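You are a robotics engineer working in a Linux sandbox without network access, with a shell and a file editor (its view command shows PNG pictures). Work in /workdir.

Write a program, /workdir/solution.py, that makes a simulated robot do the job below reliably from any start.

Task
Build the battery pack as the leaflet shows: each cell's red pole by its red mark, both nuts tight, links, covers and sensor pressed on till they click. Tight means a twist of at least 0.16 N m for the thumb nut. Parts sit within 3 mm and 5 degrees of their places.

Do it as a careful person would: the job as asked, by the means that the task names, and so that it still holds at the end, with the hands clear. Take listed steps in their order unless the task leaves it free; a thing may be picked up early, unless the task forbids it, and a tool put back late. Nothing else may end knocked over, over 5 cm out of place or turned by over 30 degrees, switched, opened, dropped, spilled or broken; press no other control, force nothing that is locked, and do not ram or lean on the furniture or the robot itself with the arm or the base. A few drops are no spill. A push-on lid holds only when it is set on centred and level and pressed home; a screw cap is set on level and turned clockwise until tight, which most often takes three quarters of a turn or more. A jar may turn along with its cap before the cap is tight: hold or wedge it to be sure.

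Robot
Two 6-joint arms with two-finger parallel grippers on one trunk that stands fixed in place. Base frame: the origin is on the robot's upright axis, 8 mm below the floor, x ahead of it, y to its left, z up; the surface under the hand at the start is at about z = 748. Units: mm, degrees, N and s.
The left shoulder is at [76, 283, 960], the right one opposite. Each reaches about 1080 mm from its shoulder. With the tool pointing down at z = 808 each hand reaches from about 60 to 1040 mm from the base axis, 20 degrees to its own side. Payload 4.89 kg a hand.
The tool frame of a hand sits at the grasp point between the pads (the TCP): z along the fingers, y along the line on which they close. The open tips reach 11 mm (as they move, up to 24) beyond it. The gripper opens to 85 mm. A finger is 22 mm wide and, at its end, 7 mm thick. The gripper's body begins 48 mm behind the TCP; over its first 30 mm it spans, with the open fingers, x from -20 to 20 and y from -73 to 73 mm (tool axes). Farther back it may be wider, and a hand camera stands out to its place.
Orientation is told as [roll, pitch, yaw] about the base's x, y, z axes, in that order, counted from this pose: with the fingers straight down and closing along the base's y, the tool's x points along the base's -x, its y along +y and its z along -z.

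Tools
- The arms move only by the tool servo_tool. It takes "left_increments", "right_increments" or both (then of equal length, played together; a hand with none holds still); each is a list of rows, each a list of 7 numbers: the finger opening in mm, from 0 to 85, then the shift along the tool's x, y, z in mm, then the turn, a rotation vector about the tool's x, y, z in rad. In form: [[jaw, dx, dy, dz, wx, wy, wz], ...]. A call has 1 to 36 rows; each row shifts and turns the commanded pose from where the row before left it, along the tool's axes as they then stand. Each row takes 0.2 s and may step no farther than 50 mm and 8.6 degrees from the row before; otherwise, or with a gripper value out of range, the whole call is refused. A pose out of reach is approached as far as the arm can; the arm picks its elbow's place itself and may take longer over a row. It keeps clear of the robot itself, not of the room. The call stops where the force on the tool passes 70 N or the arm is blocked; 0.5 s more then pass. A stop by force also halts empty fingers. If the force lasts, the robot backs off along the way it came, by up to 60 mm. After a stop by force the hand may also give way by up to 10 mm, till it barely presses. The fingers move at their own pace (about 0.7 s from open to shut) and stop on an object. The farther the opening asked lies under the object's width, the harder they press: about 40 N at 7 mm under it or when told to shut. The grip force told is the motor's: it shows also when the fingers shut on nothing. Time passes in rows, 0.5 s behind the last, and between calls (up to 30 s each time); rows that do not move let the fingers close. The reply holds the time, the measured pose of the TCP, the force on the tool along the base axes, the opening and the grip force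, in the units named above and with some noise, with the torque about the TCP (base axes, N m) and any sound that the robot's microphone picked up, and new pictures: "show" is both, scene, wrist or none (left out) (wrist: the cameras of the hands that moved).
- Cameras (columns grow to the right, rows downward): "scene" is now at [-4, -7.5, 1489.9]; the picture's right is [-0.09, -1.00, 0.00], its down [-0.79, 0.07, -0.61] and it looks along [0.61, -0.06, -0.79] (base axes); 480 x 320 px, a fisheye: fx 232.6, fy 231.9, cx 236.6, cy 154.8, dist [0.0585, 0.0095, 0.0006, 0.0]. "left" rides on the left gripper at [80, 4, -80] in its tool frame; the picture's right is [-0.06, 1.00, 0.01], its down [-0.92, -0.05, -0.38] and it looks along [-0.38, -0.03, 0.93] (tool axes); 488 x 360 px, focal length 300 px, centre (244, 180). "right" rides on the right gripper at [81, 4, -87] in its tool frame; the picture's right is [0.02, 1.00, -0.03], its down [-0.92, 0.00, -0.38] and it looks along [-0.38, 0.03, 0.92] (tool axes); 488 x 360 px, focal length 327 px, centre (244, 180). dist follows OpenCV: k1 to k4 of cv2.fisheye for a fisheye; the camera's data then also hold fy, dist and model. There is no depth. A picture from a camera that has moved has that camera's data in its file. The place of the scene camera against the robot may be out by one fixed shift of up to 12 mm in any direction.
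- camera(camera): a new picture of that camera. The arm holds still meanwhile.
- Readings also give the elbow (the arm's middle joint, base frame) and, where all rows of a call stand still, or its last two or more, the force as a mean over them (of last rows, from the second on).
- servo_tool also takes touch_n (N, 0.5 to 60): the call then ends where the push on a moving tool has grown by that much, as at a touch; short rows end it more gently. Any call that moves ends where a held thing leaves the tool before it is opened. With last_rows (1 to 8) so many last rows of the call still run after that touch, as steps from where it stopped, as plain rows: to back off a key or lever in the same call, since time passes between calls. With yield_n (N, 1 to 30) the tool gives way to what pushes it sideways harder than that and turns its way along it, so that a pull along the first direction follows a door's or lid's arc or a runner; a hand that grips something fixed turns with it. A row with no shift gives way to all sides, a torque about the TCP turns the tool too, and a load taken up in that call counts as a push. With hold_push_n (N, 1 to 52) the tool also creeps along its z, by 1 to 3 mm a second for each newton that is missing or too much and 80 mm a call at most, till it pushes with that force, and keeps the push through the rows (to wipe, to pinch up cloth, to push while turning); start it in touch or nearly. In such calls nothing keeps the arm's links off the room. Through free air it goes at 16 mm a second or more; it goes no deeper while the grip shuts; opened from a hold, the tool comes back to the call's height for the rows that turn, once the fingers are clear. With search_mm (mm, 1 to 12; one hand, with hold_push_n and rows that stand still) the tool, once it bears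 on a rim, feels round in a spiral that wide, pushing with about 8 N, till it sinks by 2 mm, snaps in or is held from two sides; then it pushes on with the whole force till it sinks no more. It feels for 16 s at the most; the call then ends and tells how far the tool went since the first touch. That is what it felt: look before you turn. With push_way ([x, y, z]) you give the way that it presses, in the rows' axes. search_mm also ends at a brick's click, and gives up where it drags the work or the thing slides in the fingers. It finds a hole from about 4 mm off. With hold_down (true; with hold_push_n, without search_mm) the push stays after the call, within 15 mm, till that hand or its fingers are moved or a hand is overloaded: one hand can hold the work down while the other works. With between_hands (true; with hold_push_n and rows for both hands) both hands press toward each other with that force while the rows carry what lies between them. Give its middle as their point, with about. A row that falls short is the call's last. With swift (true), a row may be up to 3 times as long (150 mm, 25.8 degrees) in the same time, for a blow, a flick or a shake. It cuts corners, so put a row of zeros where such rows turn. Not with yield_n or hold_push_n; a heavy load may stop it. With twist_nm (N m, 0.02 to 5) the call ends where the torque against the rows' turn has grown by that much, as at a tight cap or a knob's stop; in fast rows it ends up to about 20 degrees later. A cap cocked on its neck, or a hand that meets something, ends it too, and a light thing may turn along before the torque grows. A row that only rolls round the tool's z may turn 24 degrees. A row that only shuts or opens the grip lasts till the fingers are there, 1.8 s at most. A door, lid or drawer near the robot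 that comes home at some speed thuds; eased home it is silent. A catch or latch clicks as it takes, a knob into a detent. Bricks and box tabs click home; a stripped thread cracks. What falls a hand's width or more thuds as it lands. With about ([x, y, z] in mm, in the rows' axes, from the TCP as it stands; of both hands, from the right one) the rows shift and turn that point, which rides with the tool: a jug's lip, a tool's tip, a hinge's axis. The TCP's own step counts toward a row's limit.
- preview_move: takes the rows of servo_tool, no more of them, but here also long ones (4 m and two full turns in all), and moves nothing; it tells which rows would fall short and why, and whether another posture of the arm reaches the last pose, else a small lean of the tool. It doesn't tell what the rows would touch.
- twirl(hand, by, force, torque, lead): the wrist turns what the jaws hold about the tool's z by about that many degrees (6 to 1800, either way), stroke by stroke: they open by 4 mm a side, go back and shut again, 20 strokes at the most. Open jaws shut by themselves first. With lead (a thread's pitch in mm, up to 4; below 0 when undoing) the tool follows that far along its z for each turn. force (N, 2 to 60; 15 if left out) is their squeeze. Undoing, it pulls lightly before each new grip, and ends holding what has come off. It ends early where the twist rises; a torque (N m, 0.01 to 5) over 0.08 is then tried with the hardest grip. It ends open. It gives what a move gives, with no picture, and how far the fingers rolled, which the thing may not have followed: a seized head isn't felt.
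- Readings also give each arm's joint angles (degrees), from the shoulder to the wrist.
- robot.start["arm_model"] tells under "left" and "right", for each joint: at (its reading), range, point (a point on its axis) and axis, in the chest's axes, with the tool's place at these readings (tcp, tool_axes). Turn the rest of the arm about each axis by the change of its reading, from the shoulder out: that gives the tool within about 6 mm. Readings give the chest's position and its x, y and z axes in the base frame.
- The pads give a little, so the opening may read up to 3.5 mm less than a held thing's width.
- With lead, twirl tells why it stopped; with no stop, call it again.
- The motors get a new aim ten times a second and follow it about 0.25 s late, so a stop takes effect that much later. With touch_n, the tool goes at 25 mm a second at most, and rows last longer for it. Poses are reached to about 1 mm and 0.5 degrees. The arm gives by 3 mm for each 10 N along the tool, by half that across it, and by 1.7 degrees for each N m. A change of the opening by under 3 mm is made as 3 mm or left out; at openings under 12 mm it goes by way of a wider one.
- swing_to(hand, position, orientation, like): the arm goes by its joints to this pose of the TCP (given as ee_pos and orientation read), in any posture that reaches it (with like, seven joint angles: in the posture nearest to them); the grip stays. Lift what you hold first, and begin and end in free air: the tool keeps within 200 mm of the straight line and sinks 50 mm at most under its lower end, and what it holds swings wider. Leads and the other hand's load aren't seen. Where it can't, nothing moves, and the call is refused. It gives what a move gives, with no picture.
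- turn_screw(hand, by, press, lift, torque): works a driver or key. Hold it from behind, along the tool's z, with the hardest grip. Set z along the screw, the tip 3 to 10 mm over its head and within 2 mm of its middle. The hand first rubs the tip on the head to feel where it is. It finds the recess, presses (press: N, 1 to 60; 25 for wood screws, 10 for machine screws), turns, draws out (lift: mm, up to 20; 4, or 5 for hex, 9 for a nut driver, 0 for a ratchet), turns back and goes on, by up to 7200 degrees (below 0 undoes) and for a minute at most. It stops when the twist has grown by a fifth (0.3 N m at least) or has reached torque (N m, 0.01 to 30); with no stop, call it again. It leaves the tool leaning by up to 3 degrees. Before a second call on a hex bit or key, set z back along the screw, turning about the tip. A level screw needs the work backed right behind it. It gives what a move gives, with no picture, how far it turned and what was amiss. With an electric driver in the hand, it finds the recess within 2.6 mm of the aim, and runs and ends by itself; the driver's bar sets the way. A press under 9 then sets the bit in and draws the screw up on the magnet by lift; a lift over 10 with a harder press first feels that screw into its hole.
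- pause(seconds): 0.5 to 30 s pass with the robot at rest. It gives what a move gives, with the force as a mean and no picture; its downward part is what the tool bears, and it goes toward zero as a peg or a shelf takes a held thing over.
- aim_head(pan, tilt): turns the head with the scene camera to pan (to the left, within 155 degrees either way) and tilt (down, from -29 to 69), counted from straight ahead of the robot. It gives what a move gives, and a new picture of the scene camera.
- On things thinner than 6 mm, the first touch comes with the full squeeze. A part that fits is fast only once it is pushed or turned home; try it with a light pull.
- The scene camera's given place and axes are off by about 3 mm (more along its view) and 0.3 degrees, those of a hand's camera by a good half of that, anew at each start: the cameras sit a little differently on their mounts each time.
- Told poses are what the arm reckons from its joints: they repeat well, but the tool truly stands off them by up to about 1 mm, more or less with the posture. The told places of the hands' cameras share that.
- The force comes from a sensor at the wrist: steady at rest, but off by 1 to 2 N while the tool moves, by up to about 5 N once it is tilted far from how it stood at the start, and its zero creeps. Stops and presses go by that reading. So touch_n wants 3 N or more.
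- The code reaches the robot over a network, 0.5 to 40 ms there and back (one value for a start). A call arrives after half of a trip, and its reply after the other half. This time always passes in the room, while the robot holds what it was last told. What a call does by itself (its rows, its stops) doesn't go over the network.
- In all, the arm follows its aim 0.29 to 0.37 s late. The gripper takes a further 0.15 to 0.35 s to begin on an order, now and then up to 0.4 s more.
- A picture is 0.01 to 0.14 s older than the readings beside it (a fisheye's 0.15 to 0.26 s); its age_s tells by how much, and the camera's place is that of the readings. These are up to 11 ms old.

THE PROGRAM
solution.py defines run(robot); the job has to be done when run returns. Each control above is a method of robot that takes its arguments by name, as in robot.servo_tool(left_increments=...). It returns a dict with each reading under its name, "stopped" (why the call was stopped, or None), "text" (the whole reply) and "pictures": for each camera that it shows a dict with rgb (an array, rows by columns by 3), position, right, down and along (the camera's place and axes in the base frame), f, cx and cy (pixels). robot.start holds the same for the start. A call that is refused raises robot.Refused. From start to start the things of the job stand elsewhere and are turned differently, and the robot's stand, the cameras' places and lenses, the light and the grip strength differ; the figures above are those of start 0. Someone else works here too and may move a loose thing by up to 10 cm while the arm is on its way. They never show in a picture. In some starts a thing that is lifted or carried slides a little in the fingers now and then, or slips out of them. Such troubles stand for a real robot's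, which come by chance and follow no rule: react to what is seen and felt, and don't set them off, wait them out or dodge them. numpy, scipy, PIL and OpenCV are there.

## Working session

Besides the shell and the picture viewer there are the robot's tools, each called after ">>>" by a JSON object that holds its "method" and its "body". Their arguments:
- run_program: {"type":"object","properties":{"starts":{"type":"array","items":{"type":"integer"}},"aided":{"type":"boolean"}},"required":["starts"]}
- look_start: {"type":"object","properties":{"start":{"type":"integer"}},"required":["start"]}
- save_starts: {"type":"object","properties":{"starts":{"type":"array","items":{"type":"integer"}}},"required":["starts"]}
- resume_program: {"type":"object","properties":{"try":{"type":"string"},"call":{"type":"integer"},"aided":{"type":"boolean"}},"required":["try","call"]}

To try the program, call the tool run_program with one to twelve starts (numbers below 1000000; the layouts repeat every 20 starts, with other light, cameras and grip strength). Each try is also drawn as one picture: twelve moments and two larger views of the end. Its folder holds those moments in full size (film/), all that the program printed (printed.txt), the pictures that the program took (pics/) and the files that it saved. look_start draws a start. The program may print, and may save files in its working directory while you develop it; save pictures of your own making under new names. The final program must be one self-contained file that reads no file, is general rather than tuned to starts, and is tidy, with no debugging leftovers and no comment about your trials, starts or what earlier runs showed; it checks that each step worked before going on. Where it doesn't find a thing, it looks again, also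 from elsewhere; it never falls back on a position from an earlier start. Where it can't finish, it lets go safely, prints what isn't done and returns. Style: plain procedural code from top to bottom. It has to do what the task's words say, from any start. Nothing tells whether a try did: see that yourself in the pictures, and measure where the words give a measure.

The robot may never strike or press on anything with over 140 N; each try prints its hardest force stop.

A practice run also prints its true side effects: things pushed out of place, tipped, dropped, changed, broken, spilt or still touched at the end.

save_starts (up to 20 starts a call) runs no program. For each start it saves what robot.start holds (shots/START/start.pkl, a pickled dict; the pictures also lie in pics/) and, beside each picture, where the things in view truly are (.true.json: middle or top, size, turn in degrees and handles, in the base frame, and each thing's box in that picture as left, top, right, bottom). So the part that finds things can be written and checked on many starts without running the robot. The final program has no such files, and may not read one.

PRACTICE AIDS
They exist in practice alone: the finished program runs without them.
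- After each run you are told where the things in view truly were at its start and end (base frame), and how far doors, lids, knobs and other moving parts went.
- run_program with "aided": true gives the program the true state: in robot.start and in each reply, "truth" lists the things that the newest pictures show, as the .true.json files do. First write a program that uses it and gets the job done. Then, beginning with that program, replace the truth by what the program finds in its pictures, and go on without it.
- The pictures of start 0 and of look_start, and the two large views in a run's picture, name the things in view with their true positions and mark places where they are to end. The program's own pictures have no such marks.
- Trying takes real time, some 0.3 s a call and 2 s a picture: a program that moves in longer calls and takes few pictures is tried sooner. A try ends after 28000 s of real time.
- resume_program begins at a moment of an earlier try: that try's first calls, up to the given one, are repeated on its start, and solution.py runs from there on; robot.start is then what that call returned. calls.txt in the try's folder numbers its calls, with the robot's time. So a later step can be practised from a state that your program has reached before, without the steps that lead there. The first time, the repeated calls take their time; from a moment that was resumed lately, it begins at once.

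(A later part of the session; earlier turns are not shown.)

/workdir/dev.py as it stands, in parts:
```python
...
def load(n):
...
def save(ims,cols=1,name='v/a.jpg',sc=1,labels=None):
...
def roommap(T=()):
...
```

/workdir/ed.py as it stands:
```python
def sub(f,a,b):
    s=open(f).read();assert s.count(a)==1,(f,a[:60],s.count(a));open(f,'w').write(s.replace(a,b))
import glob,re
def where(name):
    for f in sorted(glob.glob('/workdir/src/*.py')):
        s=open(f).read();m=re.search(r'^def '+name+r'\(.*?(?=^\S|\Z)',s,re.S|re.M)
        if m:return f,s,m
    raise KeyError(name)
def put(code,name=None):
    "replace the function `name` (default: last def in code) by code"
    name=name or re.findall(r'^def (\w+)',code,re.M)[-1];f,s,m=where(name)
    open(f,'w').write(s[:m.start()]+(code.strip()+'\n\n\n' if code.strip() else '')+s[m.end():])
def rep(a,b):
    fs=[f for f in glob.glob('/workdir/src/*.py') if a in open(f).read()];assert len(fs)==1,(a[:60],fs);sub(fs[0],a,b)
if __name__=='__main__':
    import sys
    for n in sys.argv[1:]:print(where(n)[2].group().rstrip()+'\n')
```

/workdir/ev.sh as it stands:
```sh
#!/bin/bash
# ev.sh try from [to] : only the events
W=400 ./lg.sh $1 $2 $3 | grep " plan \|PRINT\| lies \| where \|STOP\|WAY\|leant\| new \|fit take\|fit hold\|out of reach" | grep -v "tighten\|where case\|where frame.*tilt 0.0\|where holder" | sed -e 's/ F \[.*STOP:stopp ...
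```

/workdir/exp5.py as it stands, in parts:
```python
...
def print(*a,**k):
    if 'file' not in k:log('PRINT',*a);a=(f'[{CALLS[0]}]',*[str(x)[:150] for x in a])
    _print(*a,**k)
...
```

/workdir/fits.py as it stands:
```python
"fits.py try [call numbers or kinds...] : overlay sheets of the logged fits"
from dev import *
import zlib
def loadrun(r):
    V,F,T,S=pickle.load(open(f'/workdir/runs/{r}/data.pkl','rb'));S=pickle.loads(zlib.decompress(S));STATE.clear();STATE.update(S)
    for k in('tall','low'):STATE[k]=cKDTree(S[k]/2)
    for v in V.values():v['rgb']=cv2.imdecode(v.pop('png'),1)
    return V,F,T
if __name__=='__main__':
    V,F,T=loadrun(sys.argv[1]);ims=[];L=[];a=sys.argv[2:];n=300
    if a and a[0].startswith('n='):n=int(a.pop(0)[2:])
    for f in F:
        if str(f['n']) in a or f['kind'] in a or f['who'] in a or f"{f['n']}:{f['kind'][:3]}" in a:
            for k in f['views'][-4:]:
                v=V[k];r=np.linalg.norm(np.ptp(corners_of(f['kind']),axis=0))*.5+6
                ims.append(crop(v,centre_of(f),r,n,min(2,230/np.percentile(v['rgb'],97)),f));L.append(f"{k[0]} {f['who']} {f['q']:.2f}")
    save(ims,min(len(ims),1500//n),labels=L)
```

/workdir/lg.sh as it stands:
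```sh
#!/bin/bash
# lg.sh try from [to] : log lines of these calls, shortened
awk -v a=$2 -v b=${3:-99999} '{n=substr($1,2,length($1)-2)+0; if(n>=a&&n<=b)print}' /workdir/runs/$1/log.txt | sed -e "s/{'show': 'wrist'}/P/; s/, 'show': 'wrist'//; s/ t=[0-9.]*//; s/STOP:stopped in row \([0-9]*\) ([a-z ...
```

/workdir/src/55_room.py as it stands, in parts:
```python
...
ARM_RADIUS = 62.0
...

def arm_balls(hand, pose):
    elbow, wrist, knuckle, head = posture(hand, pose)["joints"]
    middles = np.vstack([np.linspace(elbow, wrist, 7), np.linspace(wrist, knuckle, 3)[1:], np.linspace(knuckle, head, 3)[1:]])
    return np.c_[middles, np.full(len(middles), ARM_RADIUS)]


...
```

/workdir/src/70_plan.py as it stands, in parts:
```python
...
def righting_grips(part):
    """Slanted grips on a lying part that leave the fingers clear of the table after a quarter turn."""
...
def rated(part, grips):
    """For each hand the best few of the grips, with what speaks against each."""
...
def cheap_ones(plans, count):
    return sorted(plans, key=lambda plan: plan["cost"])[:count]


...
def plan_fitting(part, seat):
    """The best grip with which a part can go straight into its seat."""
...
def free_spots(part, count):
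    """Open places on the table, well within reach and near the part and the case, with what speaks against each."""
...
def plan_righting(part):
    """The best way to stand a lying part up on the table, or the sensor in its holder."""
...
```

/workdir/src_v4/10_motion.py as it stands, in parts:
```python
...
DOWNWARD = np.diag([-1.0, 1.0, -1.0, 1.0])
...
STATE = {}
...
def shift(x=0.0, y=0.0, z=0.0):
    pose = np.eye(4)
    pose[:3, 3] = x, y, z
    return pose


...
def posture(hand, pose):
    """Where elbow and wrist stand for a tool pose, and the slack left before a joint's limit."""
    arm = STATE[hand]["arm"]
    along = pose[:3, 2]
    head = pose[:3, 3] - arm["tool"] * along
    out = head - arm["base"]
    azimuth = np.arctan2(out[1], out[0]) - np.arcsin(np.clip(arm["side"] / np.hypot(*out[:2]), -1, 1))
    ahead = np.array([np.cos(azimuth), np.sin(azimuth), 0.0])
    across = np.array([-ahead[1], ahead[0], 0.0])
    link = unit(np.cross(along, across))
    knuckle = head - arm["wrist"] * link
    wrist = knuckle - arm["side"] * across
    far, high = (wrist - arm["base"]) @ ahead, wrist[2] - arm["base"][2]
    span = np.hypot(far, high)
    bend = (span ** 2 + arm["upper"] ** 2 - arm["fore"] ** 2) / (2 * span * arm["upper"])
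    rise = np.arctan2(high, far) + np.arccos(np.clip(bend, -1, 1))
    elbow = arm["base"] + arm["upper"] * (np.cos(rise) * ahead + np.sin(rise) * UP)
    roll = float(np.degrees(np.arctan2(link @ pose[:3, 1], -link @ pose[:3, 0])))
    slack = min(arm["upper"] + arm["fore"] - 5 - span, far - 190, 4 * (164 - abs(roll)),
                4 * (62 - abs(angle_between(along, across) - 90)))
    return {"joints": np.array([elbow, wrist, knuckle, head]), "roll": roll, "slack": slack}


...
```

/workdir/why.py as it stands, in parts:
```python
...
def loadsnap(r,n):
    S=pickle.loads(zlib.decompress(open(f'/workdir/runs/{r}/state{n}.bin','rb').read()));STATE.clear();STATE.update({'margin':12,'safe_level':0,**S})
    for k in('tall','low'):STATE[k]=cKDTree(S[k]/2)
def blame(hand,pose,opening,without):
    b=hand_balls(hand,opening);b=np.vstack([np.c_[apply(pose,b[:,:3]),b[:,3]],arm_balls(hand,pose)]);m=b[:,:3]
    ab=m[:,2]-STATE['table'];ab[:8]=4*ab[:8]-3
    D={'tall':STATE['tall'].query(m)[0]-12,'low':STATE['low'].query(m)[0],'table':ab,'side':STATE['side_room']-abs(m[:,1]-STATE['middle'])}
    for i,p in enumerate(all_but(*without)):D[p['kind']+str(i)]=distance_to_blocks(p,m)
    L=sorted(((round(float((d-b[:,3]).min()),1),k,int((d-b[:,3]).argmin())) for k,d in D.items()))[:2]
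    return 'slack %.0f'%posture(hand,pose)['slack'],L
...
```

>>> {"method": "run_program", "body": {"starts": [22,23,24,27,28,30,32,35], "aided": true}}

```text
start 22: the program ran to its end; ended at 2537 s after 624 calls; force stops 0; side effects: none; picture: runs/033_start22/film.png
truly, at the start (base frame, mm): prismatic cell middle [470.0, 86.0, 793.0], turned 96.0 degrees; prismatic cell middle [455.0, 162.0, 793.0], turned -132.0 degrees; prismatic cell middle [589.0, 333.0, 793.0], turned 134.0 degrees; prismatic cell middle [448.0, 352.0, 793.0], turned 125.0 degrees; heat barrier middle [711.0, 328.0, 783.0], turned -84.0 degrees; heat barrier middle [715.0, 283.0, 783.0], turned -84.0 degrees; heat barrier middle [720.0, 238.0, 783.0], turned -84.0 degrees; top frame middle [512.0, -174.0, 750.0], turned -96.0 degrees; thumb nut middle [729.0, -128.0, 755.0], turned -123.0 degrees; thumb nut middle [708.0, -274.0, 755.0], turned -5.0 degrees; cell link middle [839.0, -163.0, 754.0], turned 174.0 degrees; cell link middle [843.0, -288.0, 754.0], turned 2.0 degrees; cell link middle [860.0, -350.0, 754.0], turned 78.0 degrees; pole cover middle [752.0, -288.0, 755.0], turned -78.0 degrees; temperature sensor middle [764.0, 57.0, 753.0], turned 6.0 degrees; pack case middle [639.0, -6.0, 793.0], turned -84.0 degrees
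truly, at the end (base frame, mm): prismatic cell middle [635.0, 42.0, 797.0], turned -83.0 degrees; prismatic cell middle [642.0, -21.0, 797.0], turned -84.0 degrees; prismatic cell middle [639.0, 11.0, 797.0], turned 96.0 degrees; prismatic cell middle [646.0, -53.0, 797.0], turned 96.0 degrees; heat barrier middle [643.0, -37.0, 789.0], turned -84.0 degrees; heat barrier middle [641.0, -6.0, 789.0], turned -84.0 degrees; heat barrier middle [637.0, 26.0, 789.0], turned -84.0 degrees; top frame middle [640.0, -5.0, 831.0], turned -84.0 degrees; thumb nut middle [632.0, 75.0, 841.0], turned 20.0 degrees; thumb nut middle [648.0, -86.0, 841.0], turned -12.0 degrees; cell link middle [652.0, 29.0, 842.0], turned -84.0 degrees; cell link middle [659.0, -35.0, 842.0], turned -83.0 degrees; cell link middle [624.0, -7.0, 842.0], turned 96.0 degrees; pole cover middle [619.0, 41.0, 844.0], turned -57.0 degrees; pole cover middle [629.0, -54.0, 844.0], turned 123.0 degrees; temperature sensor middle [656.0, -3.0, 842.0], turned 107.0 degrees
[154] frame: the fingers stand 21.1 mm apart, which does not fit the part
[177] nut: it is not where it was
[264] nut: it has slipped out of the fingers
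[288] nut: it does not come free
[560] red cover: it has slipped out of the fingers
[624] the pack is built

start 23: the program ran to its end; ended at 2095 s after 538 calls; force stops 0; side effects: none; picture: runs/033_start23/film.png
truly, at the start (base frame, mm): prismatic cell middle [476.0, 239.0, 783.0], turned -113.0 degrees; prismatic cell middle [544.0, 334.0, 783.0], turned -29.0 degrees; prismatic cell middle [430.0, 351.0, 783.0], turned 39.0 degrees; prismatic cell middle [520.0, 463.0, 783.0], turned -114.0 degrees; heat barrier middle [650.0, 440.0, 774.0], turned -86.0 degrees; heat barrier middle [653.0, 396.0, 774.0], turned -86.0 degrees; heat barrier middle [657.0, 353.0, 774.0], turned -86.0 degrees; top frame middle [488.0, -120.0, 742.0], turned -71.0 degrees; thumb nut middle [677.0, -55.0, 746.0], turned 144.0 degrees; thumb nut middle [822.0, -126.0, 746.0], turned -26.0 degrees; cell link middle [776.0, 52.0, 746.0], turned -94.0 degrees; cell link middle [753.0, -92.0, 746.0], turned -159.0 degrees; cell link middle [665.0, -134.0, 746.0], turned -166.0 degrees; pole cover middle [750.0, -174.0, 747.0], turned -163.0 degrees; pole cover middle [797.0, -228.0, 747.0], turned 28.0 degrees; temperature sensor middle [624.0, -28.0, 745.0], turned -96.0 degrees
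truly, at the end (base frame, mm): prismatic cell middle [565.0, 156.0, 787.0], turned -86.0 degrees; prismatic cell middle [570.0, 95.0, 787.0], turned -86.0 degrees; prismatic cell middle [568.0, 125.0, 787.0], turned 94.0 degrees; prismatic cell middle [572.0, 64.0, 787.0], turned 94.0 degrees; heat barrier middle [570.0, 79.0, 780.0], turned -86.0 degrees; heat barrier middle [569.0, 110.0, 780.0], turned -86.0 degrees; heat barrier middle [566.0, 140.0, 780.0], turned -86.0 degrees; top frame middle [569.0, 111.0, 819.0], turned -86.0 degrees; thumb nut middle [563.0, 187.0, 829.0], turned -3.0 degrees; thumb nut middle [574.0, 32.0, 829.0], turned 103.0 degrees; cell link middle [582.0, 142.0, 831.0], turned -86.0 degrees; cell link middle [554.0, 109.0, 831.0], turned 95.0 degrees; cell link middle [587.0, 81.0, 831.0], turned 94.0 degrees; pole cover middle [550.0, 155.0, 832.0], turned 158.0 degrees; pole cover middle [557.0, 63.0, 832.0], turned 157.0 degrees; temperature sensor middle [584.0, 112.0, 831.0], turned 34.0 degrees
[107] cell: it has slipped out of the fingers
[157] cell: the fingers stand 41.1 mm apart, which does not fit the part
[538] the pack is built

start 24: the program ran to its end; ended at 2089 s after 525 calls; force stops 0; side effects: none; picture: runs/033_start24/film.png
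truly, at the start (base frame, mm): prismatic cell middle [622.0, 100.0, 785.0], turned 111.0 degrees; prismatic cell middle [722.0, 60.0, 785.0], turned 172.0 degrees; prismatic cell middle [611.0, 217.0, 785.0], turned -71.0 degrees; prismatic cell middle [686.0, 388.0, 785.0], turned 50.0 degrees; heat barrier middle [819.0, 198.0, 776.0], turned -95.0 degrees; heat barrier middle [815.0, 155.0, 776.0], turned -95.0 degrees; heat barrier middle [811.0, 114.0, 776.0], turned -95.0 degrees; top frame middle [547.0, -280.0, 745.0], turned -107.0 degrees; thumb nut middle [693.0, -256.0, 749.0], turned -115.0 degrees; thumb nut middle [798.0, -278.0, 749.0], turned 130.0 degrees; cell link middle [864.0, -286.0, 749.0], turned 23.0 degrees; cell link middle [869.0, -380.0, 749.0], turned -5.0 degrees; cell link middle [790.0, -502.0, 749.0], turned -107.0 degrees; pole cover middle [750.0, -424.0, 750.0], turned 102.0 degrees; pole cover middle [893.0, -434.0, 750.0], turned 60.0 degrees; temperature sensor middle [859.0, -87.0, 748.0], turned 25.0 degrees
truly, at the end (base frame, mm): prismatic cell middle [683.0, -128.0, 789.0], turned -95.0 degrees; prismatic cell middle [688.0, -69.0, 789.0], turned -95.0 degrees; prismatic cell middle [685.0, -99.0, 789.0], turned 85.0 degrees; prismatic cell middle [681.0, -158.0, 789.0], turned 85.0 degrees; heat barrier middle [681.0, -143.0, 782.0], turned -95.0 degrees; heat barrier middle [684.0, -113.0, 782.0], turned -95.0 degrees; heat barrier middle [687.0, -84.0, 782.0], turned -95.0 degrees; top frame middle [685.0, -114.0, 820.0], turned -95.0 degrees; thumb nut middle [691.0, -38.0, 830.0], turned 76.0 degrees; thumb nut middle [677.0, -189.0, 830.0], turned -90.0 degrees; cell link middle [702.0, -85.0, 831.0],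 turned 85.0 degrees; cell link middle [697.0, -145.0, 831.0], turned -95.0 degrees; cell link middle [670.0, -112.0, 831.0], turned 85.0 degrees; pole cover middle [674.0, -68.0, 833.0], turned 175.0 degrees; pole cover middle [666.0, -157.0, 833.0], turned -157.0 degrees; temperature sensor middle [700.0, -115.0, 831.0], turned -27.0 degrees
[525] the pack is built

start 27: the program ran to its end; ended at 1830 s after 463 calls; force stops 0; side effects: none; picture: runs/033_start27/film.png
truly, at the start (base frame, mm): prismatic cell middle [535.0, 69.0, 775.0], turned 19.0 degrees; prismatic cell middle [620.0, 267.0, 775.0], turned -62.0 degrees; prismatic cell middle [573.0, 294.0, 775.0], turned 137.0 degrees; prismatic cell middle [623.0, 507.0, 775.0], turned -140.0 degrees; heat barrier middle [758.0, 395.0, 766.0], turned -87.0 degrees; heat barrier middle [760.0, 355.0, 766.0], turned -87.0 degrees; heat barrier middle [763.0, 313.0, 766.0], turned -87.0 degrees; top frame middle [539.0, -162.0, 735.0], turned -51.0 degrees; thumb nut middle [690.0, -46.0, 739.0], turned -124.0 degrees; thumb nut middle [813.0, -212.0, 739.0], turned 30.0 degrees; cell link middle [799.0, -94.0, 739.0], turned 32.0 degrees; cell link middle [826.0, -150.0, 739.0], turned -50.0 degrees; cell link middle [744.0, -144.0, 739.0], turned 48.0 degrees; pole cover middle [859.0, -254.0, 740.0], turned -176.0 degrees; pole cover middle [712.0, -206.0, 740.0], turned -137.0 degrees; temperature sensor middle [779.0, -42.0, 738.0], turned 58.0 degrees
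truly, at the end (base frame, mm): prismatic cell middle [670.0, 113.0, 779.0], turned -86.0 degrees; prismatic cell middle [673.0, 53.0, 779.0], turned -87.0 degrees; prismatic cell middle [672.0, 83.0, 779.0], turned 93.0 degrees; prismatic cell middle [676.0, 23.0, 779.0], turned 93.0 degrees; top frame middle [673.0, 68.0, 810.0], turned -87.0 degrees; thumb nut middle [668.0, 144.0, 820.0], turned 177.0 degrees; thumb nut middle [677.0, -7.0, 820.0], turned -82.0 degrees; cell link middle [686.0, 99.0, 821.0], turned 94.0 degrees; cell link middle [658.0, 67.0, 821.0], turned 93.0 degrees; cell link middle [689.0, 39.0, 821.0], turned -87.0 degrees; pole cover middle [655.0, 112.0, 822.0], turned 156.0 degrees; pole cover middle [660.0, 23.0, 822.0], turned -177.0 degrees; temperature sensor middle [688.0, 69.0, 821.0], turned 153.0 degrees
[463] the pack is built

start 28: the program ran to its end; ended at 2061 s after 531 calls; force stops 0; side effects: none; picture: runs/033_start28/film.png
truly, at the start (base frame, mm): prismatic cell middle [950.0, -94.0, 779.0], turned 74.0 degrees; prismatic cell middle [782.0, -40.0, 779.0], turned 164.0 degrees; prismatic cell middle [1002.0, -228.0, 779.0], turned 79.0 degrees; prismatic cell middle [897.0, -296.0, 779.0], turned 12.0 degrees; heat barrier middle [769.0, -249.0, 769.0], turned 95.0 degrees; heat barrier middle [766.0, -205.0, 769.0], turned 95.0 degrees; heat barrier middle [762.0, -161.0, 769.0], turned 95.0 degrees; top frame middle [891.0, 302.0, 746.0], turned 108.0 degrees; thumb nut middle [774.0, 222.0, 741.0], turned -121.0 degrees; thumb nut middle [661.0, 97.0, 741.0], turned 65.0 degrees; cell link middle [634.0, 163.0, 740.0], turned 1.0 degrees; cell link middle [757.0, 352.0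, 740.0], turned -139.0 degrees; cell link middle [584.0, 378.0, 740.0], turned -23.0 degrees; pole cover middle [738.0, 217.0, 743.0], turned 75.0 degrees; pole cover middle [677.0, 289.0, 741.0], turned -29.0 degrees; temperature sensor middle [708.0, 88.0, 744.0], turned -119.0 degrees
truly, at the end (base frame, mm): prismatic cell middle [845.0, 99.0, 782.0], turned 95.0 degrees; prismatic cell middle [843.0, 131.0, 782.0], turned -85.0 degrees; top frame middle [847.0, 84.0, 815.0], turned 95.0 degrees; thumb nut middle [853.0, 4.0, 826.0], turned -162.0 degrees; thumb nut middle [839.0, 163.0, 826.0], turned -20.0 degrees; cell link middle [834.0, 51.0, 827.0], turned 95.0 degrees; cell link middle [828.0, 114.0, 827.0], turned 95.0 degrees; cell link middle [862.0, 85.0, 827.0], turned 95.0 degrees; pole cover middle [866.0, 38.0, 828.0], turned 63.0 degrees; pole cover middle [858.0, 132.0, 828.0], turned 94.0 degrees; temperature sensor middle [831.0, 82.0, 827.0], turned -156.0 degrees
[183] frame: the fingers stand 22.4 mm apart, which does not fit the part
[195] frame: the fingers met something on their way to it
[531] the pack is built

start 30: the program ran to its end; ended at 1944 s after 526 calls; force stops 0; side effects: none; picture: runs/033_start30/film.png
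truly, at the start (base frame, mm): prismatic cell middle [617.0, 77.0, 786.0], turned -84.0 degrees; prismatic cell middle [619.0, 162.0, 786.0], turned -23.0 degrees; prismatic cell middle [555.0, 213.0, 786.0], turned 18.0 degrees; prismatic cell middle [638.0, 345.0, 786.0], turned -126.0 degrees; heat barrier middle [815.0, 316.0, 777.0], turned -87.0 degrees; heat barrier middle [817.0, 273.0, 777.0], turned -87.0 degrees; heat barrier middle [820.0, 231.0, 777.0], turned -87.0 degrees; top frame middle [618.0, -224.0, 746.0], turned -73.0 degrees; thumb nut middle [733.0, -178.0, 750.0], turned -11.0 degrees; thumb nut middle [826.0, -158.0, 750.0], turned -99.0 degrees; cell link middle [918.0, -94.0, 750.0], turned 97.0 degrees; cell link middle [846.0, -200.0, 750.0], turned 21.0 degrees; cell link middle [930.0, -417.0, 750.0], turned -131.0 degrees; pole cover middle [818.0, -331.0, 750.0], turned -100.0 degrees; pole cover middle [762.0, -431.0, 750.0], turned 162.0 degrees; pack case middle [729.0, -13.0, 786.0], turned -87.0 degrees
truly, at the end (base frame, mm): prismatic cell middle [726.0, 32.0, 790.0], turned -87.0 degrees; prismatic cell middle [730.0, -29.0, 790.0], turned -87.0 degrees; prismatic cell middle [728.0, 2.0, 790.0], turned 93.0 degrees; prismatic cell middle [732.0, -59.0, 790.0], turned 94.0 degrees; heat barrier middle [731.0, -43.0, 783.0], turned -87.0 degrees; heat barrier middle [729.0, -13.0, 783.0], turned -87.0 degrees; heat barrier middle [727.0, 17.0, 783.0], turned -87.0 degrees; top frame middle [730.0, -13.0, 822.0], turned -87.0 degrees; thumb nut middle [725.0, 63.0, 832.0], turned 102.0 degrees; thumb nut middle [734.0, -90.0, 832.0], turned 76.0 degrees; cell link middle [580.0, -33.0, 750.0], turned 135.0 degrees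; cell link middle [846.0, -200.0, 750.0], turned 21.0 degrees; cell link middle [930.0, -417.0, 750.0], turned -131.0 degrees; pole cover middle [818.0, -331.0, 750.0], turned -100.0 degrees; pole cover middle [762.0, -431.0, 750.0], turned 162.0 degrees; temperature sensor middle [837.0, -6.0, 749.0], turned 67.0 degrees
[164] nut: it is not where it was
[526] not done: link, link, link, sensor, red cover, black cover

start 32: the program ran to its end; ended at 1895 s after 480 calls; force stops 0; side effects: none; picture: runs/033_start32/film.png
truly, at the start (base frame, mm): prismatic cell middle [528.0, 127.0, 777.0], turned 93.0 degrees; prismatic cell middle [739.0, 138.0, 777.0], turned -29.0 degrees; prismatic cell middle [574.0, 210.0, 777.0], turned -152.0 degrees; prismatic cell middle [769.0, 381.0, 777.0], turned 72.0 degrees; heat barrier middle [817.0, 266.0, 767.0], turned -88.0 degrees; heat barrier middle [818.0, 221.0, 767.0], turned -88.0 degrees; heat barrier middle [820.0, 176.0, 767.0], turned -88.0 degrees; top frame middle [625.0, -285.0, 734.0], turned -63.0 degrees; thumb nut middle [938.0, -337.0, 738.0], turned 104.0 degrees; thumb nut middle [880.0, -223.0, 738.0], turned 105.0 degrees; cell link middle [913.0, -177.0, 738.0], turned 67.0 degrees; cell link middle [888.0, -304.0, 738.0], turned 79.0 degrees; cell link middle [817.0, -175.0, 738.0], turned 141.0 degrees; pole cover middle [882.0, -350.0, 739.0], turned 164.0 degrees; pole cover middle [738.0, -246.0, 741.0], turned -65.0 degrees; temperature sensor middle [807.0, -96.0, 737.0], turned -70.0 degrees
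truly, at the end (base frame, mm): prismatic cell middle [723.0, -79.0, 781.0], turned -88.0 degrees; prismatic cell middle [721.0, -16.0, 781.0], turned -88.0 degrees; prismatic cell middle [722.0, -48.0, 781.0], turned 92.0 degrees; prismatic cell middle [724.0, -111.0, 781.0], turned 92.0 degrees; top frame middle [723.0, -63.0, 814.0], turned -88.0 degrees; thumb nut middle [726.0, -144.0, 825.0], turned 26.0 degrees; thumb nut middle [720.0, 18.0, 825.0], turned 12.0 degrees; cell link middle [740.0, -94.0, 826.0], turned 92.0 degrees; cell link middle [707.0, -64.0, 826.0], turned 92.0 degrees; cell link middle [738.0, -30.0, 826.0], turned -88.0 degrees; pole cover middle [705.0, -16.0, 827.0], turned -88.0 degrees; pole cover middle [709.0, -112.0, 827.0], turned -64.0 degrees; temperature sensor middle [739.0, -62.0, 826.0], turned -67.0 degrees
[347] link: it has slipped out of the fingers
[480] the pack is built

start 35: the program ran to its end; ended at 1717 s after 461 calls; force stops 0; side effects: none; picture: runs/033_start35/film.png
truly, at the start (base frame, mm): prismatic cell middle [671.0, 59.0, 785.0], turned -50.0 degrees; prismatic cell middle [438.0, 61.0, 785.0], turned 127.0 degrees; prismatic cell middle [495.0, 166.0, 785.0], turned -175.0 degrees; prismatic cell middle [519.0, 295.0, 785.0], turned 57.0 degrees; heat barrier middle [779.0, 180.0, 775.0], turned -96.0 degrees; heat barrier middle [774.0, 135.0, 775.0], turned -96.0 degrees; heat barrier middle [770.0, 91.0, 775.0], turned -96.0 degrees; top frame middle [498.0, -285.0, 742.0], turned -101.0 degrees; thumb nut middle [794.0, -333.0, 747.0], turned 72.0 degrees; thumb nut middle [723.0, -255.0, 747.0], turned -117.0 degrees; cell link middle [736.0, -339.0,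 746.0], turned 89.0 degrees; cell link middle [770.0, -409.0, 746.0], turned -16.0 degrees; cell link middle [582.0, -508.0, 746.0], turned -179.0 degrees; pole cover middle [595.0, -285.0, 747.0], turned -116.0 degrees; pole cover middle [693.0, -599.0, 747.0], turned 70.0 degrees; temperature sensor middle [711.0, -168.0, 745.0], turned -22.0 degrees
truly, at the end (base frame, mm): prismatic cell middle [646.0, -84.0, 789.0], turned -96.0 degrees; prismatic cell middle [639.0, -147.0, 789.0], turned -96.0 degrees; prismatic cell middle [642.0, -116.0, 789.0], turned 84.0 degrees; prismatic cell middle [636.0, -179.0, 789.0], turned 84.0 degrees; heat barrier middle [637.0, -163.0, 781.0], turned -96.0 degrees; heat barrier middle [641.0, -131.0, 781.0], turned -96.0 degrees; heat barrier middle [644.0, -100.0, 781.0], turned -96.0 degrees; top frame middle [642.0, -131.0, 822.0], turned -96.0 degrees; thumb nut middle [632.0, -212.0, 833.0], turned 18.0 degrees; thumb nut middle [649.0, -51.0, 833.0], turned -28.0 degrees; cell link middle [661.0, -101.0, 834.0], turned 84.0 degrees; cell link middle [654.0, -164.0, 834.0], turned -97.0 degrees; cell link middle [626.0, -129.0, 834.0], turned 84.0 degrees; pole cover middle [631.0, -82.0, 836.0], turned -158.0 degrees; pole cover middle [621.0, -177.0, 836.0], turned 174.0 degrees; temperature sensor middle [658.0, -133.0, 834.0], turned 144.0 degrees
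[329] link: it has slipped out of the fingers
[461] the pack is built
```

```bash
cd /workdir && grep -c leant runs/033*/log.txt | tr '\n' ' '; echo; W=130 ./ev.sh 033_start30 300 420 | grep -v "fit take"
```

```text
runs/033_start22/log.txt:0 runs/033_start23/log.txt:0 runs/033_start24/log.txt:0 runs/033_start27/log.txt:0 runs/033_start28/log.txt:2 runs/033_start30/log.txt:0 runs/033_start32/log.txt:0 runs/033_start35/log.txt:0 
[373] lies link 0.87 lead 0.81 at [909.68 -95.05 749.53] z axis [0.99 0.11 0. ]
[373] plan link right lean 10 fuss 10 cost 20 table [574.33 -38.57 749.07]
[378] fit hold link 0.87 at [574.63 -37.81 779.19]
[384] where link 0.93 at [573.84 -39.03 749.78] yaw 135.2 tilt 90.0
[384] plan link right lean 0 fuss 0 cost 4 table [574.33 -38.57 749.07]
[389] fit hold link 0.83 at [574.92 -37.62 778.32]
[395] where link 0.95 at [573.79 -38.62 749.74] yaw 135.3 tilt 90.0
[395] plan link right lean 0 fuss 0 cost 4 table [574.33 -38.57 749.07]
[400] fit hold link 0.85 at [574.07 -38.28 777.39]
[406] where link 0.93 at [573.93 -38.57 749.9 ] yaw 135.1 tilt 90.3
[406] plan link right lean 0 fuss 0 cost 4 table [574.33 -38.57 749.07]
[411] fit hold link 0.85 at [573.96 -38.17 779.04]
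[417] where link 0.93 at [574.26 -38.66 749.51] yaw 134.7 tilt 89.9
[417] plan link right lean 0 fuss 0 cost 4 table [574.33 -38.57 749.07]
```

```bash
cd /workdir && export OMP_NUM_THREADS=1 OPENBLAS_NUM_THREADS=1 && cat why.py; grep snapshot runs/033_start30/log.txt | sed -n '10,16p'; grep leant runs/033_start28/log.txt | cut -c1-500
```

```text
"why.py TRY CALL [kind] : what speaks against the grips on the loose parts of a kind in a snapshot"
from dev import *
import zlib
def loadsnap(r,n):
    S=pickle.loads(zlib.decompress(open(f'/workdir/runs/{r}/state{n}.bin','rb').read()));STATE.clear();STATE.update({'margin':12,'safe_level':0,**S})
    for k in('tall','low'):STATE[k]=cKDTree(S[k]/2)
def blame(hand,pose,opening,without):
    b=hand_balls(hand,opening);b=np.vstack([np.c_[apply(pose,b[:,:3]),b[:,3]],arm_balls(hand,pose)]);m=b[:,:3]
    ab=m[:,2]-STATE['table'];ab[:8]=4*ab[:8]-3
    D={'tall':STATE['tall'].query(m)[0]-12,'low':STATE['low'].query(m)[0],'table':ab,'side':STATE['side_room']-abs(m[:,1]-STATE['middle'])}
    for i,p in enumerate(all_but(*without)):D[p['kind']+str(i)]=distance_to_blocks(p,m)
    L=sorted(((round(float((d-b[:,3]).min()),1),k,int((d-b[:,3]).argmin())) for k,d in D.items()))[:2]
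    return 'slack %.0f'%posture(hand,pose)['slack'],L
if __name__=='__main__':
    loadsnap(sys.argv[1],sys.argv[2])
    kind=next(s for s in STATE['steps'] if not s['done'])['kind']
    for p in STATE['parts']:
        if p['kind']==kind and not p.get('fitted'):
            print(kind,centre_of(p),p['pose'][:3,2])
            for name,G in(('plain',plain_grips(p,(0,10,20,30),True)),('right',righting_grips(p)),('rough',rough_grips(p))):
                for g in rated(p,G)[:2]:print(name,g['hand'],'lean %.0f'%angle_between(g['pose'][:3,2],-UP),turn_of(g['askew']).round(),'w %.0f cost %.0f'%(g['width'],g['cost']),blame(g['hand'],g['pose'],g['opening'],[p]))
[164] === snapshot nut
[262] === snapshot nut
[371] === snapshot link
[382] === snapshot link
[393] === snapshot link
[404] === snapshot link
[415] === snapshot link
[197] look_round>look_from>follow l 27 {'show': 'wrist'} t=887.6 [908.1, 237.6, 831.4] F [1.3, -0.1, -0.4] T [0.01, 0.19, 0.03] w 85.1 0.0  the left upper arm leant on something, up to 12 N
[198] look_round>look_from>follow l 14 {'show': 'wrist'} t=891.4 [779.1, 67.1, 901.8] F [0.0, 0.3, -1.1] T [-0.05, -0.07, -0.02] w 85.1 0.2  the left upper arm leant on something, up to 12 N
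```

```bash
cd /workdir && export OMP_NUM_THREADS=1 OPENBLAS_NUM_THREADS=1 && python - <<'E'
from why import *
loadsnap('033_start30',393)
st=next(s for s in STATE['steps'] if not s['done']);p=st['part'];base=[q for q in STATE['parts'] if q['kind']=='frame'][0]
print(p)
print('fit',plan_fitting(p,base['pose']@st['seat'])['cost'])
r=plan_righting(p);print('right',r['cost'])
for g in cheap_ones(rated(p,righting_grips(p)),10):print(g['hand'],g['cost'],posture(g['hand'],g['pose'])['roll'],blame(g['hand'],g['pose'],g['opening'],[p]))
print(free_spots(p,6), STATE['table'])
E
W=200 ./lg.sh 033_start28 178 200 | grep -v snapshot | cut -c1-180
```

```text
{'kind': 'link', 'pose': array([[ -0.71,   0.  ,   0.7 , 573.9 ],
       [  0.7 ,  -0.  ,   0.71, -38.42],
       [  0.  ,   1.  ,  -0.  , 749.2 ],
       [  0.  ,   0.  ,   0.  ,   1.  ]]), 'score': 2.36861335822796, 'sure': True, 'moves': 2}
fit 1215.2125754465924
right 1192.4916986983158
right 0.0 -13.935211357484906 ('slack 108', [(10.6, 'case0', 41), (11.5, 'table', 8)])
left 7.189896217405605 -58.85137261294399 ('slack 128', [(10.6, 'case0', 41), (11.5, 'table', 8)])
right 14.648803813638075 -12.809126231457508 ('slack 85', [(5.4, 'case0', 41), (11.0, 'frame11', 41)])
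left 21.83870003104368 -55.72577509405806 ('slack 113', [(5.4, 'case0', 41), (11.0, 'frame11', 41)])
left 1286.9032350460188 -51.56311162120736 ('slack 96', [(1.1, 'case0', 41), (3.5, 'frame11', 29)])
right 1350.1313349126629 -11.416373651602713 ('slack 59', [(1.1, 'case0', 41), (3.5, 'frame11', 29)])
right 2068.2323098424176 166.0647886425151 ('slack -8', [(-20.9, 'case0', 43), (-9.9, 'frame11', 43)])
right 2077.262494858144 167.1908737685425 ('slack -13', [(-23.6, 'case0', 43), (-4.3, 'cell3', 43)])
right 2088.3672852852146 168.5836263483973 ('slack -18', [(-25.7, 'case0', 43), (-3.7, 'cell3', 43)])
right 2099.720721238359 170.01514985115017 ('slack -24', [(-26.6, 'case0', 43), (-16.6, 'low', 43)])
[(array([580.  , -32.9 , 757.49]), np.float64(3.2015415636946023)), (array([580.  ,  47.1 , 757.49]), np.float64(4.841944625735738)), (array([ 580.  , -112.9 ,  757.49]), np.float64(5.227226656921166)), (array([580.  , 127.1 , 757.49]), np.float64(7.306935852237781)), (array([ 580.  , -192.9 ,  757.49]), np.float64(7.903118837109469)), (array([660.  , 187.1 , 757.49]), np.float64(8.93485445921486))] 742.4941688479202
[178] advance>let_go l 7 P [843.9,127.3,862.4] F [0.3,-0.2,-1.6] T [0.01,0.05,-0.03] w 61.1 0.1 
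[178] fit advance cell on_edge 0.74 moved [ 0.32 0.73 -0.64] [ 0. 0. -0.01] at [843.75 129.84 736.97] yaw -85.1 tilt 0.0
[179] look_round>look_from>follow l 22 P [891.0,304.6,860.4] F [-0.4,-0.7,-1.6] T [0.06,-0.12,0.01] w 85.1 0.1 
[180] look_round>look_from>follow l 35 P [882.2,280.5,857.2] F [1.0,0.0,0.5] T [-0.05,0.17,0.01] w 85.1 0.0 
[180] where frame on_edge 0.93 moved [-3.15 0.41 -4.6 ] at [890.18 301.56 742.91] yaw 107.8 tilt 20.5
[180] plan frame left lean 7 fuss 44 cost 99 table [680. -40.29 733.12]
[181] take>travel>follow l 19 P [897.9,303.8,795.5] F [0.6,-0.2,0.2] T [0.02,0.08,0.01] w 76.5 0.0 
[181] fit take frame on_edge 0.88 moved [0.08 0.05 0.05] [-0. 0. -0.13] at [890.25 301.61 742.96] yaw 107.7 tilt 20.5
[182] carry>take l 10 {'touch_n': 4} [894.0,302.7,764.4] F [0.4,0.2,0.2] T [-0.05,0.07,0.01] w 76.5 0.2 
[183] take>set_jaws l 2 [897.9,303.4,776.4] F [-1.1,1.1,20.3] T [-0.19,-0.67,0.24] w 22.4 91.2 
[183] PRINT frame: the fingers stand 22.4 mm apart,which does not fit the part
[184] build>free_hands l 4 [897.9,303.4,776.4] F [-0.7,1.1,20.8] T [-0.15,-0.66,0.21] w 22.4 90.4 
[185] build>free_hands l 36 {'touch_n': 3} [899.9,303.2,780.1] F [-0.5,-0.4,7.8] T [-0.16,-0.29,0.07] w 17.9 47.4 TOUCH 2
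[186] let_go>set_jaws l 2 [900.2,303.1,782.4] F [-0.1,-0.7,0.0] T [0.09,0.0,0.0] w 68.8 0.0 
[187] free_hands>let_go l 7 P [903.0,304.9,830.5] F [0.6,-0.5,-0.3] T [0.04,0.1,-0.02] w 68.8 0.0 
[188] look_round>look_from>follow l 26 P [905.4,319.5,853.7] F [-0.5,-1.1,-0.9] T [0.09,-0.1,0.04] w 85.1 0.0 
[189] look_round>look_from>follow l 2 P [905.7,319.5,858.1] F [-0.6,-0.6,-0.6] T [0.04,-0.11,0.04] w 85.1 0.0 
[190] look_round>look_from>follow l 27 P [883.3,244.8,843.3] F [1.9,0.7,-0.2] T [-0.08,0.28,0.08] w 85.1 0.1 
[190] lies frame on_edge 0.88 lead 1.01 at [922.77 294.48 733.07] z axis [0. 0. 1.]
[190] plan frame left lean 0 fuss 0 cost 21 case [847.51 81.9 811.65]
[191] look_round>look_from>follow l 14 P [778.9,67.8,902.0] F [0.1,0.8,-1.5] T [-0.13,-0.07,-0.05] w 85.1 0.0 
[192] look_round>look_from>follow l 11 P [812.6,61.5,913.2] F [-0.2,0.4,-0.6] T [-0.08,-0.05,-0.03] w 85.1 0.1 
[192] where case on_edge 0.88 moved [ 0.23 -0.09 -0.11] at [847.74 81.81 732.87] yaw 94.9 tilt 0.0
[193] take>travel>follow l 24 P [922.6,294.4,778.4] F [0.1,0.0,-0.5] T [-0.02,0.02,-0.01] w 63.4 0.1 
[193] fit take frame on_edge 0.80 moved [-0.2 0.33 0.14] [ 0. 0. -0.12] at [922.57 294.81 733.21] yaw 87.9 tilt 0.0
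[194] carry>take l 9 {'touch_n': 4} [922.3,294.4,759.6] F [0.1,-1.2,0.7] T [0.12,0.05,-0.01] w 63.4 0.3 TOUCH 8
[195] carry>take l 4 [922.1,294.4,789.8] F [0.5,0.0,-0.2] T [-0.02,0.08,-0.03] w 63.4 0.0 
[195] PRINT frame: the fingers met something on their way to it
[196] look_round>look_from>follow l 15 P [923.1,301.7,847.7] F [0.6,-0.5,-0.4] T [0.03,0.06,0.0] w 85.1 0.0 
[197] look_round>look_from>follow l 27 P [908.1,237.6,831.4] F [1.3,-0.1,-0.4] T [0.01,0.19,0.03] w 85.1 0.0 the left upper arm leant on something,up to 12 N
[197] where frame on_edge 0.88 moved [ 0.17 -0.28 -0.04] at [922.74 294.53 733.17] yaw 88.0 tilt 0.5
[197] plan frame left lean 10 fuss 18 cost 37 case [847.74 81.81 811.55]
[198] look_round>look_from>follow l 14 P [779.1,67.1,901.8] F [0.0,0.3,-1.1] T [-0.05,-0.07,-0.02] w 85.1 0.2 the left upper arm leant on something,up to 12 N
[199] look_round>look_from>follow l 11 P [813.4,61.3,913.6] F [-0.4,-0.3,-0.7] T [0.02,-0.07,-0.01] w 85.1 0.0 
[199] where case on_edge 0.93 moved [-0.14 0.02 0.08] at [847.6 81.83 732.95] yaw 94.9 tilt 0.0
[200] take>travel>follow l 21 P [922.2,312.7,798.1] F [0.6,-0.4,-0.4] T [0.04,0.1,0.0] w 63.4 0.1 
[200] fit take frame on_edge 0.89 moved [-0.3 0.12 0.07] [-0. -0. -0.13] at [922.43 294.64 733.24] yaw 87.9 tilt 0.5
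```

```bash
cd /workdir && export OMP_NUM_THREADS=1 OPENBLAS_NUM_THREADS=1 && cat > raw.py <<'E'
"raw.py TRY:CALL ... : whole pictures side by side"
from fits import *
ims=[];last=None
for a in sys.argv[1:]:
    r,n=a.split(':')
    if r and r!=last:V,F,T=loadrun(r);last=r
    ims+=[np.clip(V[k]['rgb']*min(2,230/np.percentile(V[k]['rgb'],97)),0,255).astype(np.uint8) for k in V if k[0]==int(n)][:1]
save(ims,min(3,len(ims)),labels=sys.argv[1:])
E
python raw.py 033_start28:179 :180 :181 :193 032_start36:148 :151; W=150 ./ev.sh 033_start22 150 300 | grep -v "fit take" | head -40
```

```text
[154] carry>lift r 9 {'touch_n': 9} [512.5,-174.0,795.2] STOP 7 (right hand): the held thing left the tool; the commanded pose is now the 
[154] PRINT frame: the fingers stand 21.1 mm apart,which does not fit the part
[158] where frame 0.94 at [ 513.2 -173.83 746.82] yaw -96.2 tilt 0.1
[158] plan frame right lean 0 fuss 0 cost 1 case [639.65 -6.01 826.26]
[165] fit hold frame 0.80 at [639.68 -5.27 862.56]
[172] lies nut 0.92 lead 0.14 at [ 729.09 -128.26 747.27] z axis [0. 0. 1.]
[174] lies nut 0.89 lead 0.20 at [ 729.02 -128.28 747.11] z axis [0. 0. 1.]
[174] plan nut right lean 0 fuss 0 cost 3 frame [630.88 74.18 832.37]
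[177] PRINT nut: it is not where it was
[179] where nut 0.02 at [ 730.77 -127.63 745.62] yaw -115.2 tilt 0.0
[179] lies nut 0.00 lead 0.01 at [ 729.02 -142.28 748. ] z axis [0. 0. 1.]
[184] new nut [ 652 -181 756]2.30
[186] lies nut 0.88 lead 0.19 at [ 650.95 -181.51 747.04] z axis [0. 0. 1.]
[188] lies nut 0.88 lead 0.19 at [ 650.95 -181.39 746.97] z axis [0. 0. 1.]
[188] plan nut right lean 0 fuss 0 cost 3 frame [630.76 74.46 833.45]
[195] fit hold nut 0.79 at [630.81 74.84 866.82]
[258] lies nut 0.92 lead 0.21 at [ 708.33 -274.36 747.05] z axis [0. 0. 1.]
[258] plan nut right lean 10 fuss 10 cost 18 table [ 520. -146.76 748. ]
[264] set_down>travel>follow r 30 P [597.4,-197.8,806.7] STOP 17 (right hand): the held thing left the tool; the commanded pose is now th 
[264] PRINT nut: it has slipped out of the fingers
[271] new nut [ 617 -123 760]1.70
[274] lies nut 0.71 lead 0.11 at [ 615.88 -131.3 766.59] z axis [ 0.14 0.54 -0.83]
[276] lies nut 0.54 lead 0.00 at [ 616. -134.12 757.9 ] z axis [0.12 0.99 0. ]
[282] new nut [ 617 -126 759]1.61
[282] plan nut right lean 10 fuss 10 cost 16 table [ 527.41 -146.76 759.98]
[288] PRINT nut: it does not come free
[291] where nut 0.64 at [ 612.55 -133.43 757.66] yaw 173.6 tilt 90.0
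[291] plan nut right lean 0 fuss 0 cost 62 table [ 512.59 -146.76 760.08]
[296] fit hold nut 0.51 at [ 512.1 -146.63 789.55]
```

View /workdir/v/a.jpg

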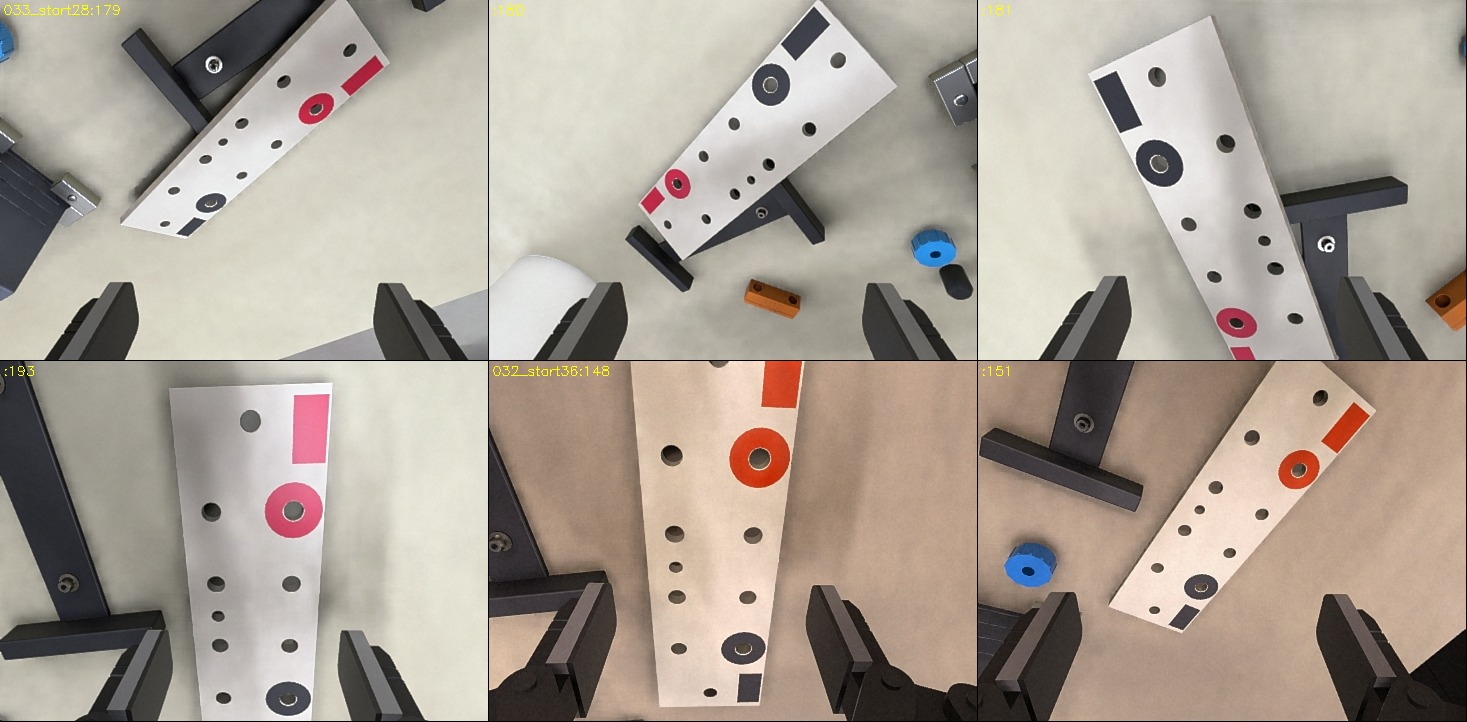

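```bash
cd /workdir && export OMP_NUM_THREADS=1 OPENBLAS_NUM_THREADS=1 && python - <<'E'
from ed import *
rep('''    return {"joints": np.array([elbow, wrist, knuckle, head]), "roll": roll, "slack": slack}''',
'''    joints = [arm["base"] + arm["side"] * across, elbow + arm["side"] * across, elbow, wrist, knuckle, head]
    return {"joints": np.array(joints), "roll": roll, "slack": slack}''')
rep('"""Where elbow and wrist stand for a tool pose,','"""Where the arm\'s corners stand for a tool pose,')
put('''def arm_balls(hand, pose):
    joints = posture(hand, pose)["joints"]
    places = np.r_[0.4:1:0.15, 1, 1.5, 2:3:0.17, 3:5.1:0.5]
    return np.c_[np.transpose([np.interp(places, range(6), axis) for axis in joints.T]), np.full(len(places), ARM_RADIUS)]
''')
E
grep -n "joints" src/*.py | cut -c1-120; python - <<'E'
from fits import *
V,F,T=loadrun('033_start28')
for n in (196,197,198):
    v=V[(n,'left')];b=arm_balls('left',v['tool']);d,i=STATE['tall'].query(b[:,:3]);print(n,(d-62).round(),STATE['tall'].data[i[d.argmin()]],b[d.argmin()])
# how near the upper arm came in all pictures of all runs
import glob
for f in sorted(glob.glob('runs/03[123]*/data.pkl')):
    r=f.split('/')[1];V,F,T=loadrun(r)
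    if STATE['tall'].n==0:continue
    L=sorted((round(STATE['tall'].query(arm_balls(k[1],v['tool'])[:6,:3])[0].min()-62),k[0]) for k,v in V.items())
    if L[0][0]<40:print(r,L[:12])
E
```

```text
src/10_motion.py:122:    joints = [arm["base"] + arm["side"] * across, elbow + arm["side"] * across, elbow, wrist, knuck
src/10_motion.py:123:    return {"joints": np.array(joints), "roll": roll, "slack": slack}
src/55_room.py:78:    joints = posture(hand, pose)["joints"]
src/55_room.py:80:    return np.c_[np.transpose([np.interp(places, range(6), axis) for axis in joints.T]), np.full(len(p
196 [164. 135. 124. 134. 158. 172. 199. 180. 177. 192. 148.  94.  53.  93. 142. 138. 144.] [792. 516. 960.] [ 767.4   468.49 1062.3    62.  ]
197 [163. 105.  54.  20.  20.  26.  39.  64. 111. 163. 184. 176. 182. 243. 305. 296. 280.] [432. 240. 996.] [ 379.84  228.99 1057.82   62.  ]
198 [258. 242. 236. 243. 262. 257. 257. 206. 163. 133. 123. 134. 156. 137. 119. 167. 216.] [444. 108. 984.] [ 593.54   94.01 1084.75   62.  ]
033_start28 [(20, 197), (42, 499), (46, 476), (53, 448), (56, 220), (57, 116), (59, 301), (65, 193), (68, 200), (69, 122), (69, 181), (69, 190)]
033_start30 [(-31, 373), (-19, 374), (1, 264), (14, 145), (18, 372), (19, 27), (30, 176), (45, 268), (75, 179), (77, 167), (78, 146), (81, 169)]
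```

```bash
cd /workdir && export OMP_NUM_THREADS=1 OPENBLAS_NUM_THREADS=1 && python - <<'E'
from fits import *
import json,glob
V,F,T=loadrun('033_start30')
for k in V:
  if k[0] in (373,374,264):
    v=V[k];b=arm_balls(k[1],v['tool']);d,i=STATE['tall'].query(b[:,:3]);print(k,(d-62).round(),STATE['tall'].data[i[d.argmin()]],b[d.argmin()])
a=roommap()
V,F,T=loadrun('033_start28')
P=STATE['tall'].data;m=(abs(P[:,0]-430)<80)&(abs(P[:,1]-100)<250);P=P[m]
print([(y,P[P[:,1]==y][P[P[:,1]==y][:,2].argmax()][[0,2]].tolist()) for y in np.unique(P[:,1])[::3]],STATE['table'])
print(STATE['left']['arm'],posture('left',V[(197,'left')]['tool'])['joints'])
cv2.imwrite('v/a.jpg',np.hstack([a,roommap()])[:,:,::-1])
s=pickle.load(open('shots/28/start.pkl','rb'));print(s['left_elbow'],s['left_ee_pos'],s['arm_model']['left']['point'])
p=shift(*s['left_ee_pos'])@DOWNWARD;print(posture('left',p)['joints'])
E
```

```text
(264, 'right') [ 94.  43.   1.   2.  49.  78. 128. 152. 192. 217. 204. 196. 141. 175. 217. 169. 120.] [ 360. -240. 1068.] [ 311.32 -264.91 1098.48   62.  ]
(373, 'right') [113.  55.  -2. -31.   6.   7.  43.  92. 150. 212. 275. 243. 197. 215. 238. 196. 155.] [ 360. -216. 1068.] [ 346.78 -188.22 1071.38   62.  ]
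(374, 'right') [107.  50.   5. -19.  22.  35.  78. 106. 151. 206. 259. 242. 190. 207. 225. 188. 151.] [ 360. -216. 1068.] [ 350.56 -216.51 1110.1    62.  ]
[(np.float64(-108.0), [420.0, 996.0]), (np.float64(-72.0), [444.0, 948.0]), (np.float64(-36.0), [456.0, 936.0]), (np.float64(0.0), [420.0, 996.0]), (np.float64(36.0), [420.0, 996.0]), (np.float64(72.0), [456.0, 948.0]), (np.float64(108.0), [420.0, 996.0]), (np.float64(144.0), [432.0, 996.0]), (np.float64(180.0), [420.0, 996.0]), (np.float64(216.0), [420.0, 984.0]), (np.float64(252.0), [432.0, 996.0]), (np.float64(288.0), [432.0, 984.0]), (np.float64(324.0), [396.0, 792.0])] 733.1226190684933
{'base': array([ 60. , 420.2, 959.9]), 'upper': np.float64(424.952653638406), 'fore': np.float64(392.0321528708114), 'side': np.float64(-134.06722), 'wrist': np.float64(100.02895000000001), 'tool': np.float64(242.11435)} [[  37.21  288.08  959.9 ]
 [ 440.3   218.57 1075.1 ]
 [ 463.09  350.68 1075.1 ]
 [ 849.29  284.08 1065.14]
 [ 826.51  151.96 1065.14]
 [ 923.98  135.15 1050.2 ]]
[101.9, 411.0, 1383.0] [571.2, 258.9, 1029.4] [[60.0, 420.0, 0.0], [52.9, 282.2, 0.0], [52.9, 282.2, 0.0], [102.3, 410.8, 422.8], [477.7, 391.4, 311.5], [471.1, 264.5, 311.5], [571.1, 259.3, 211.6]]
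[[  52.92  286.32  959.9 ]
 [  95.89  284.05 1382.67]
 [ 102.97  417.93 1382.67]
 [ 478.39  398.06 1271.51]
 [ 471.31  264.18 1271.51]
 [ 571.2   258.9  1271.51]]
```

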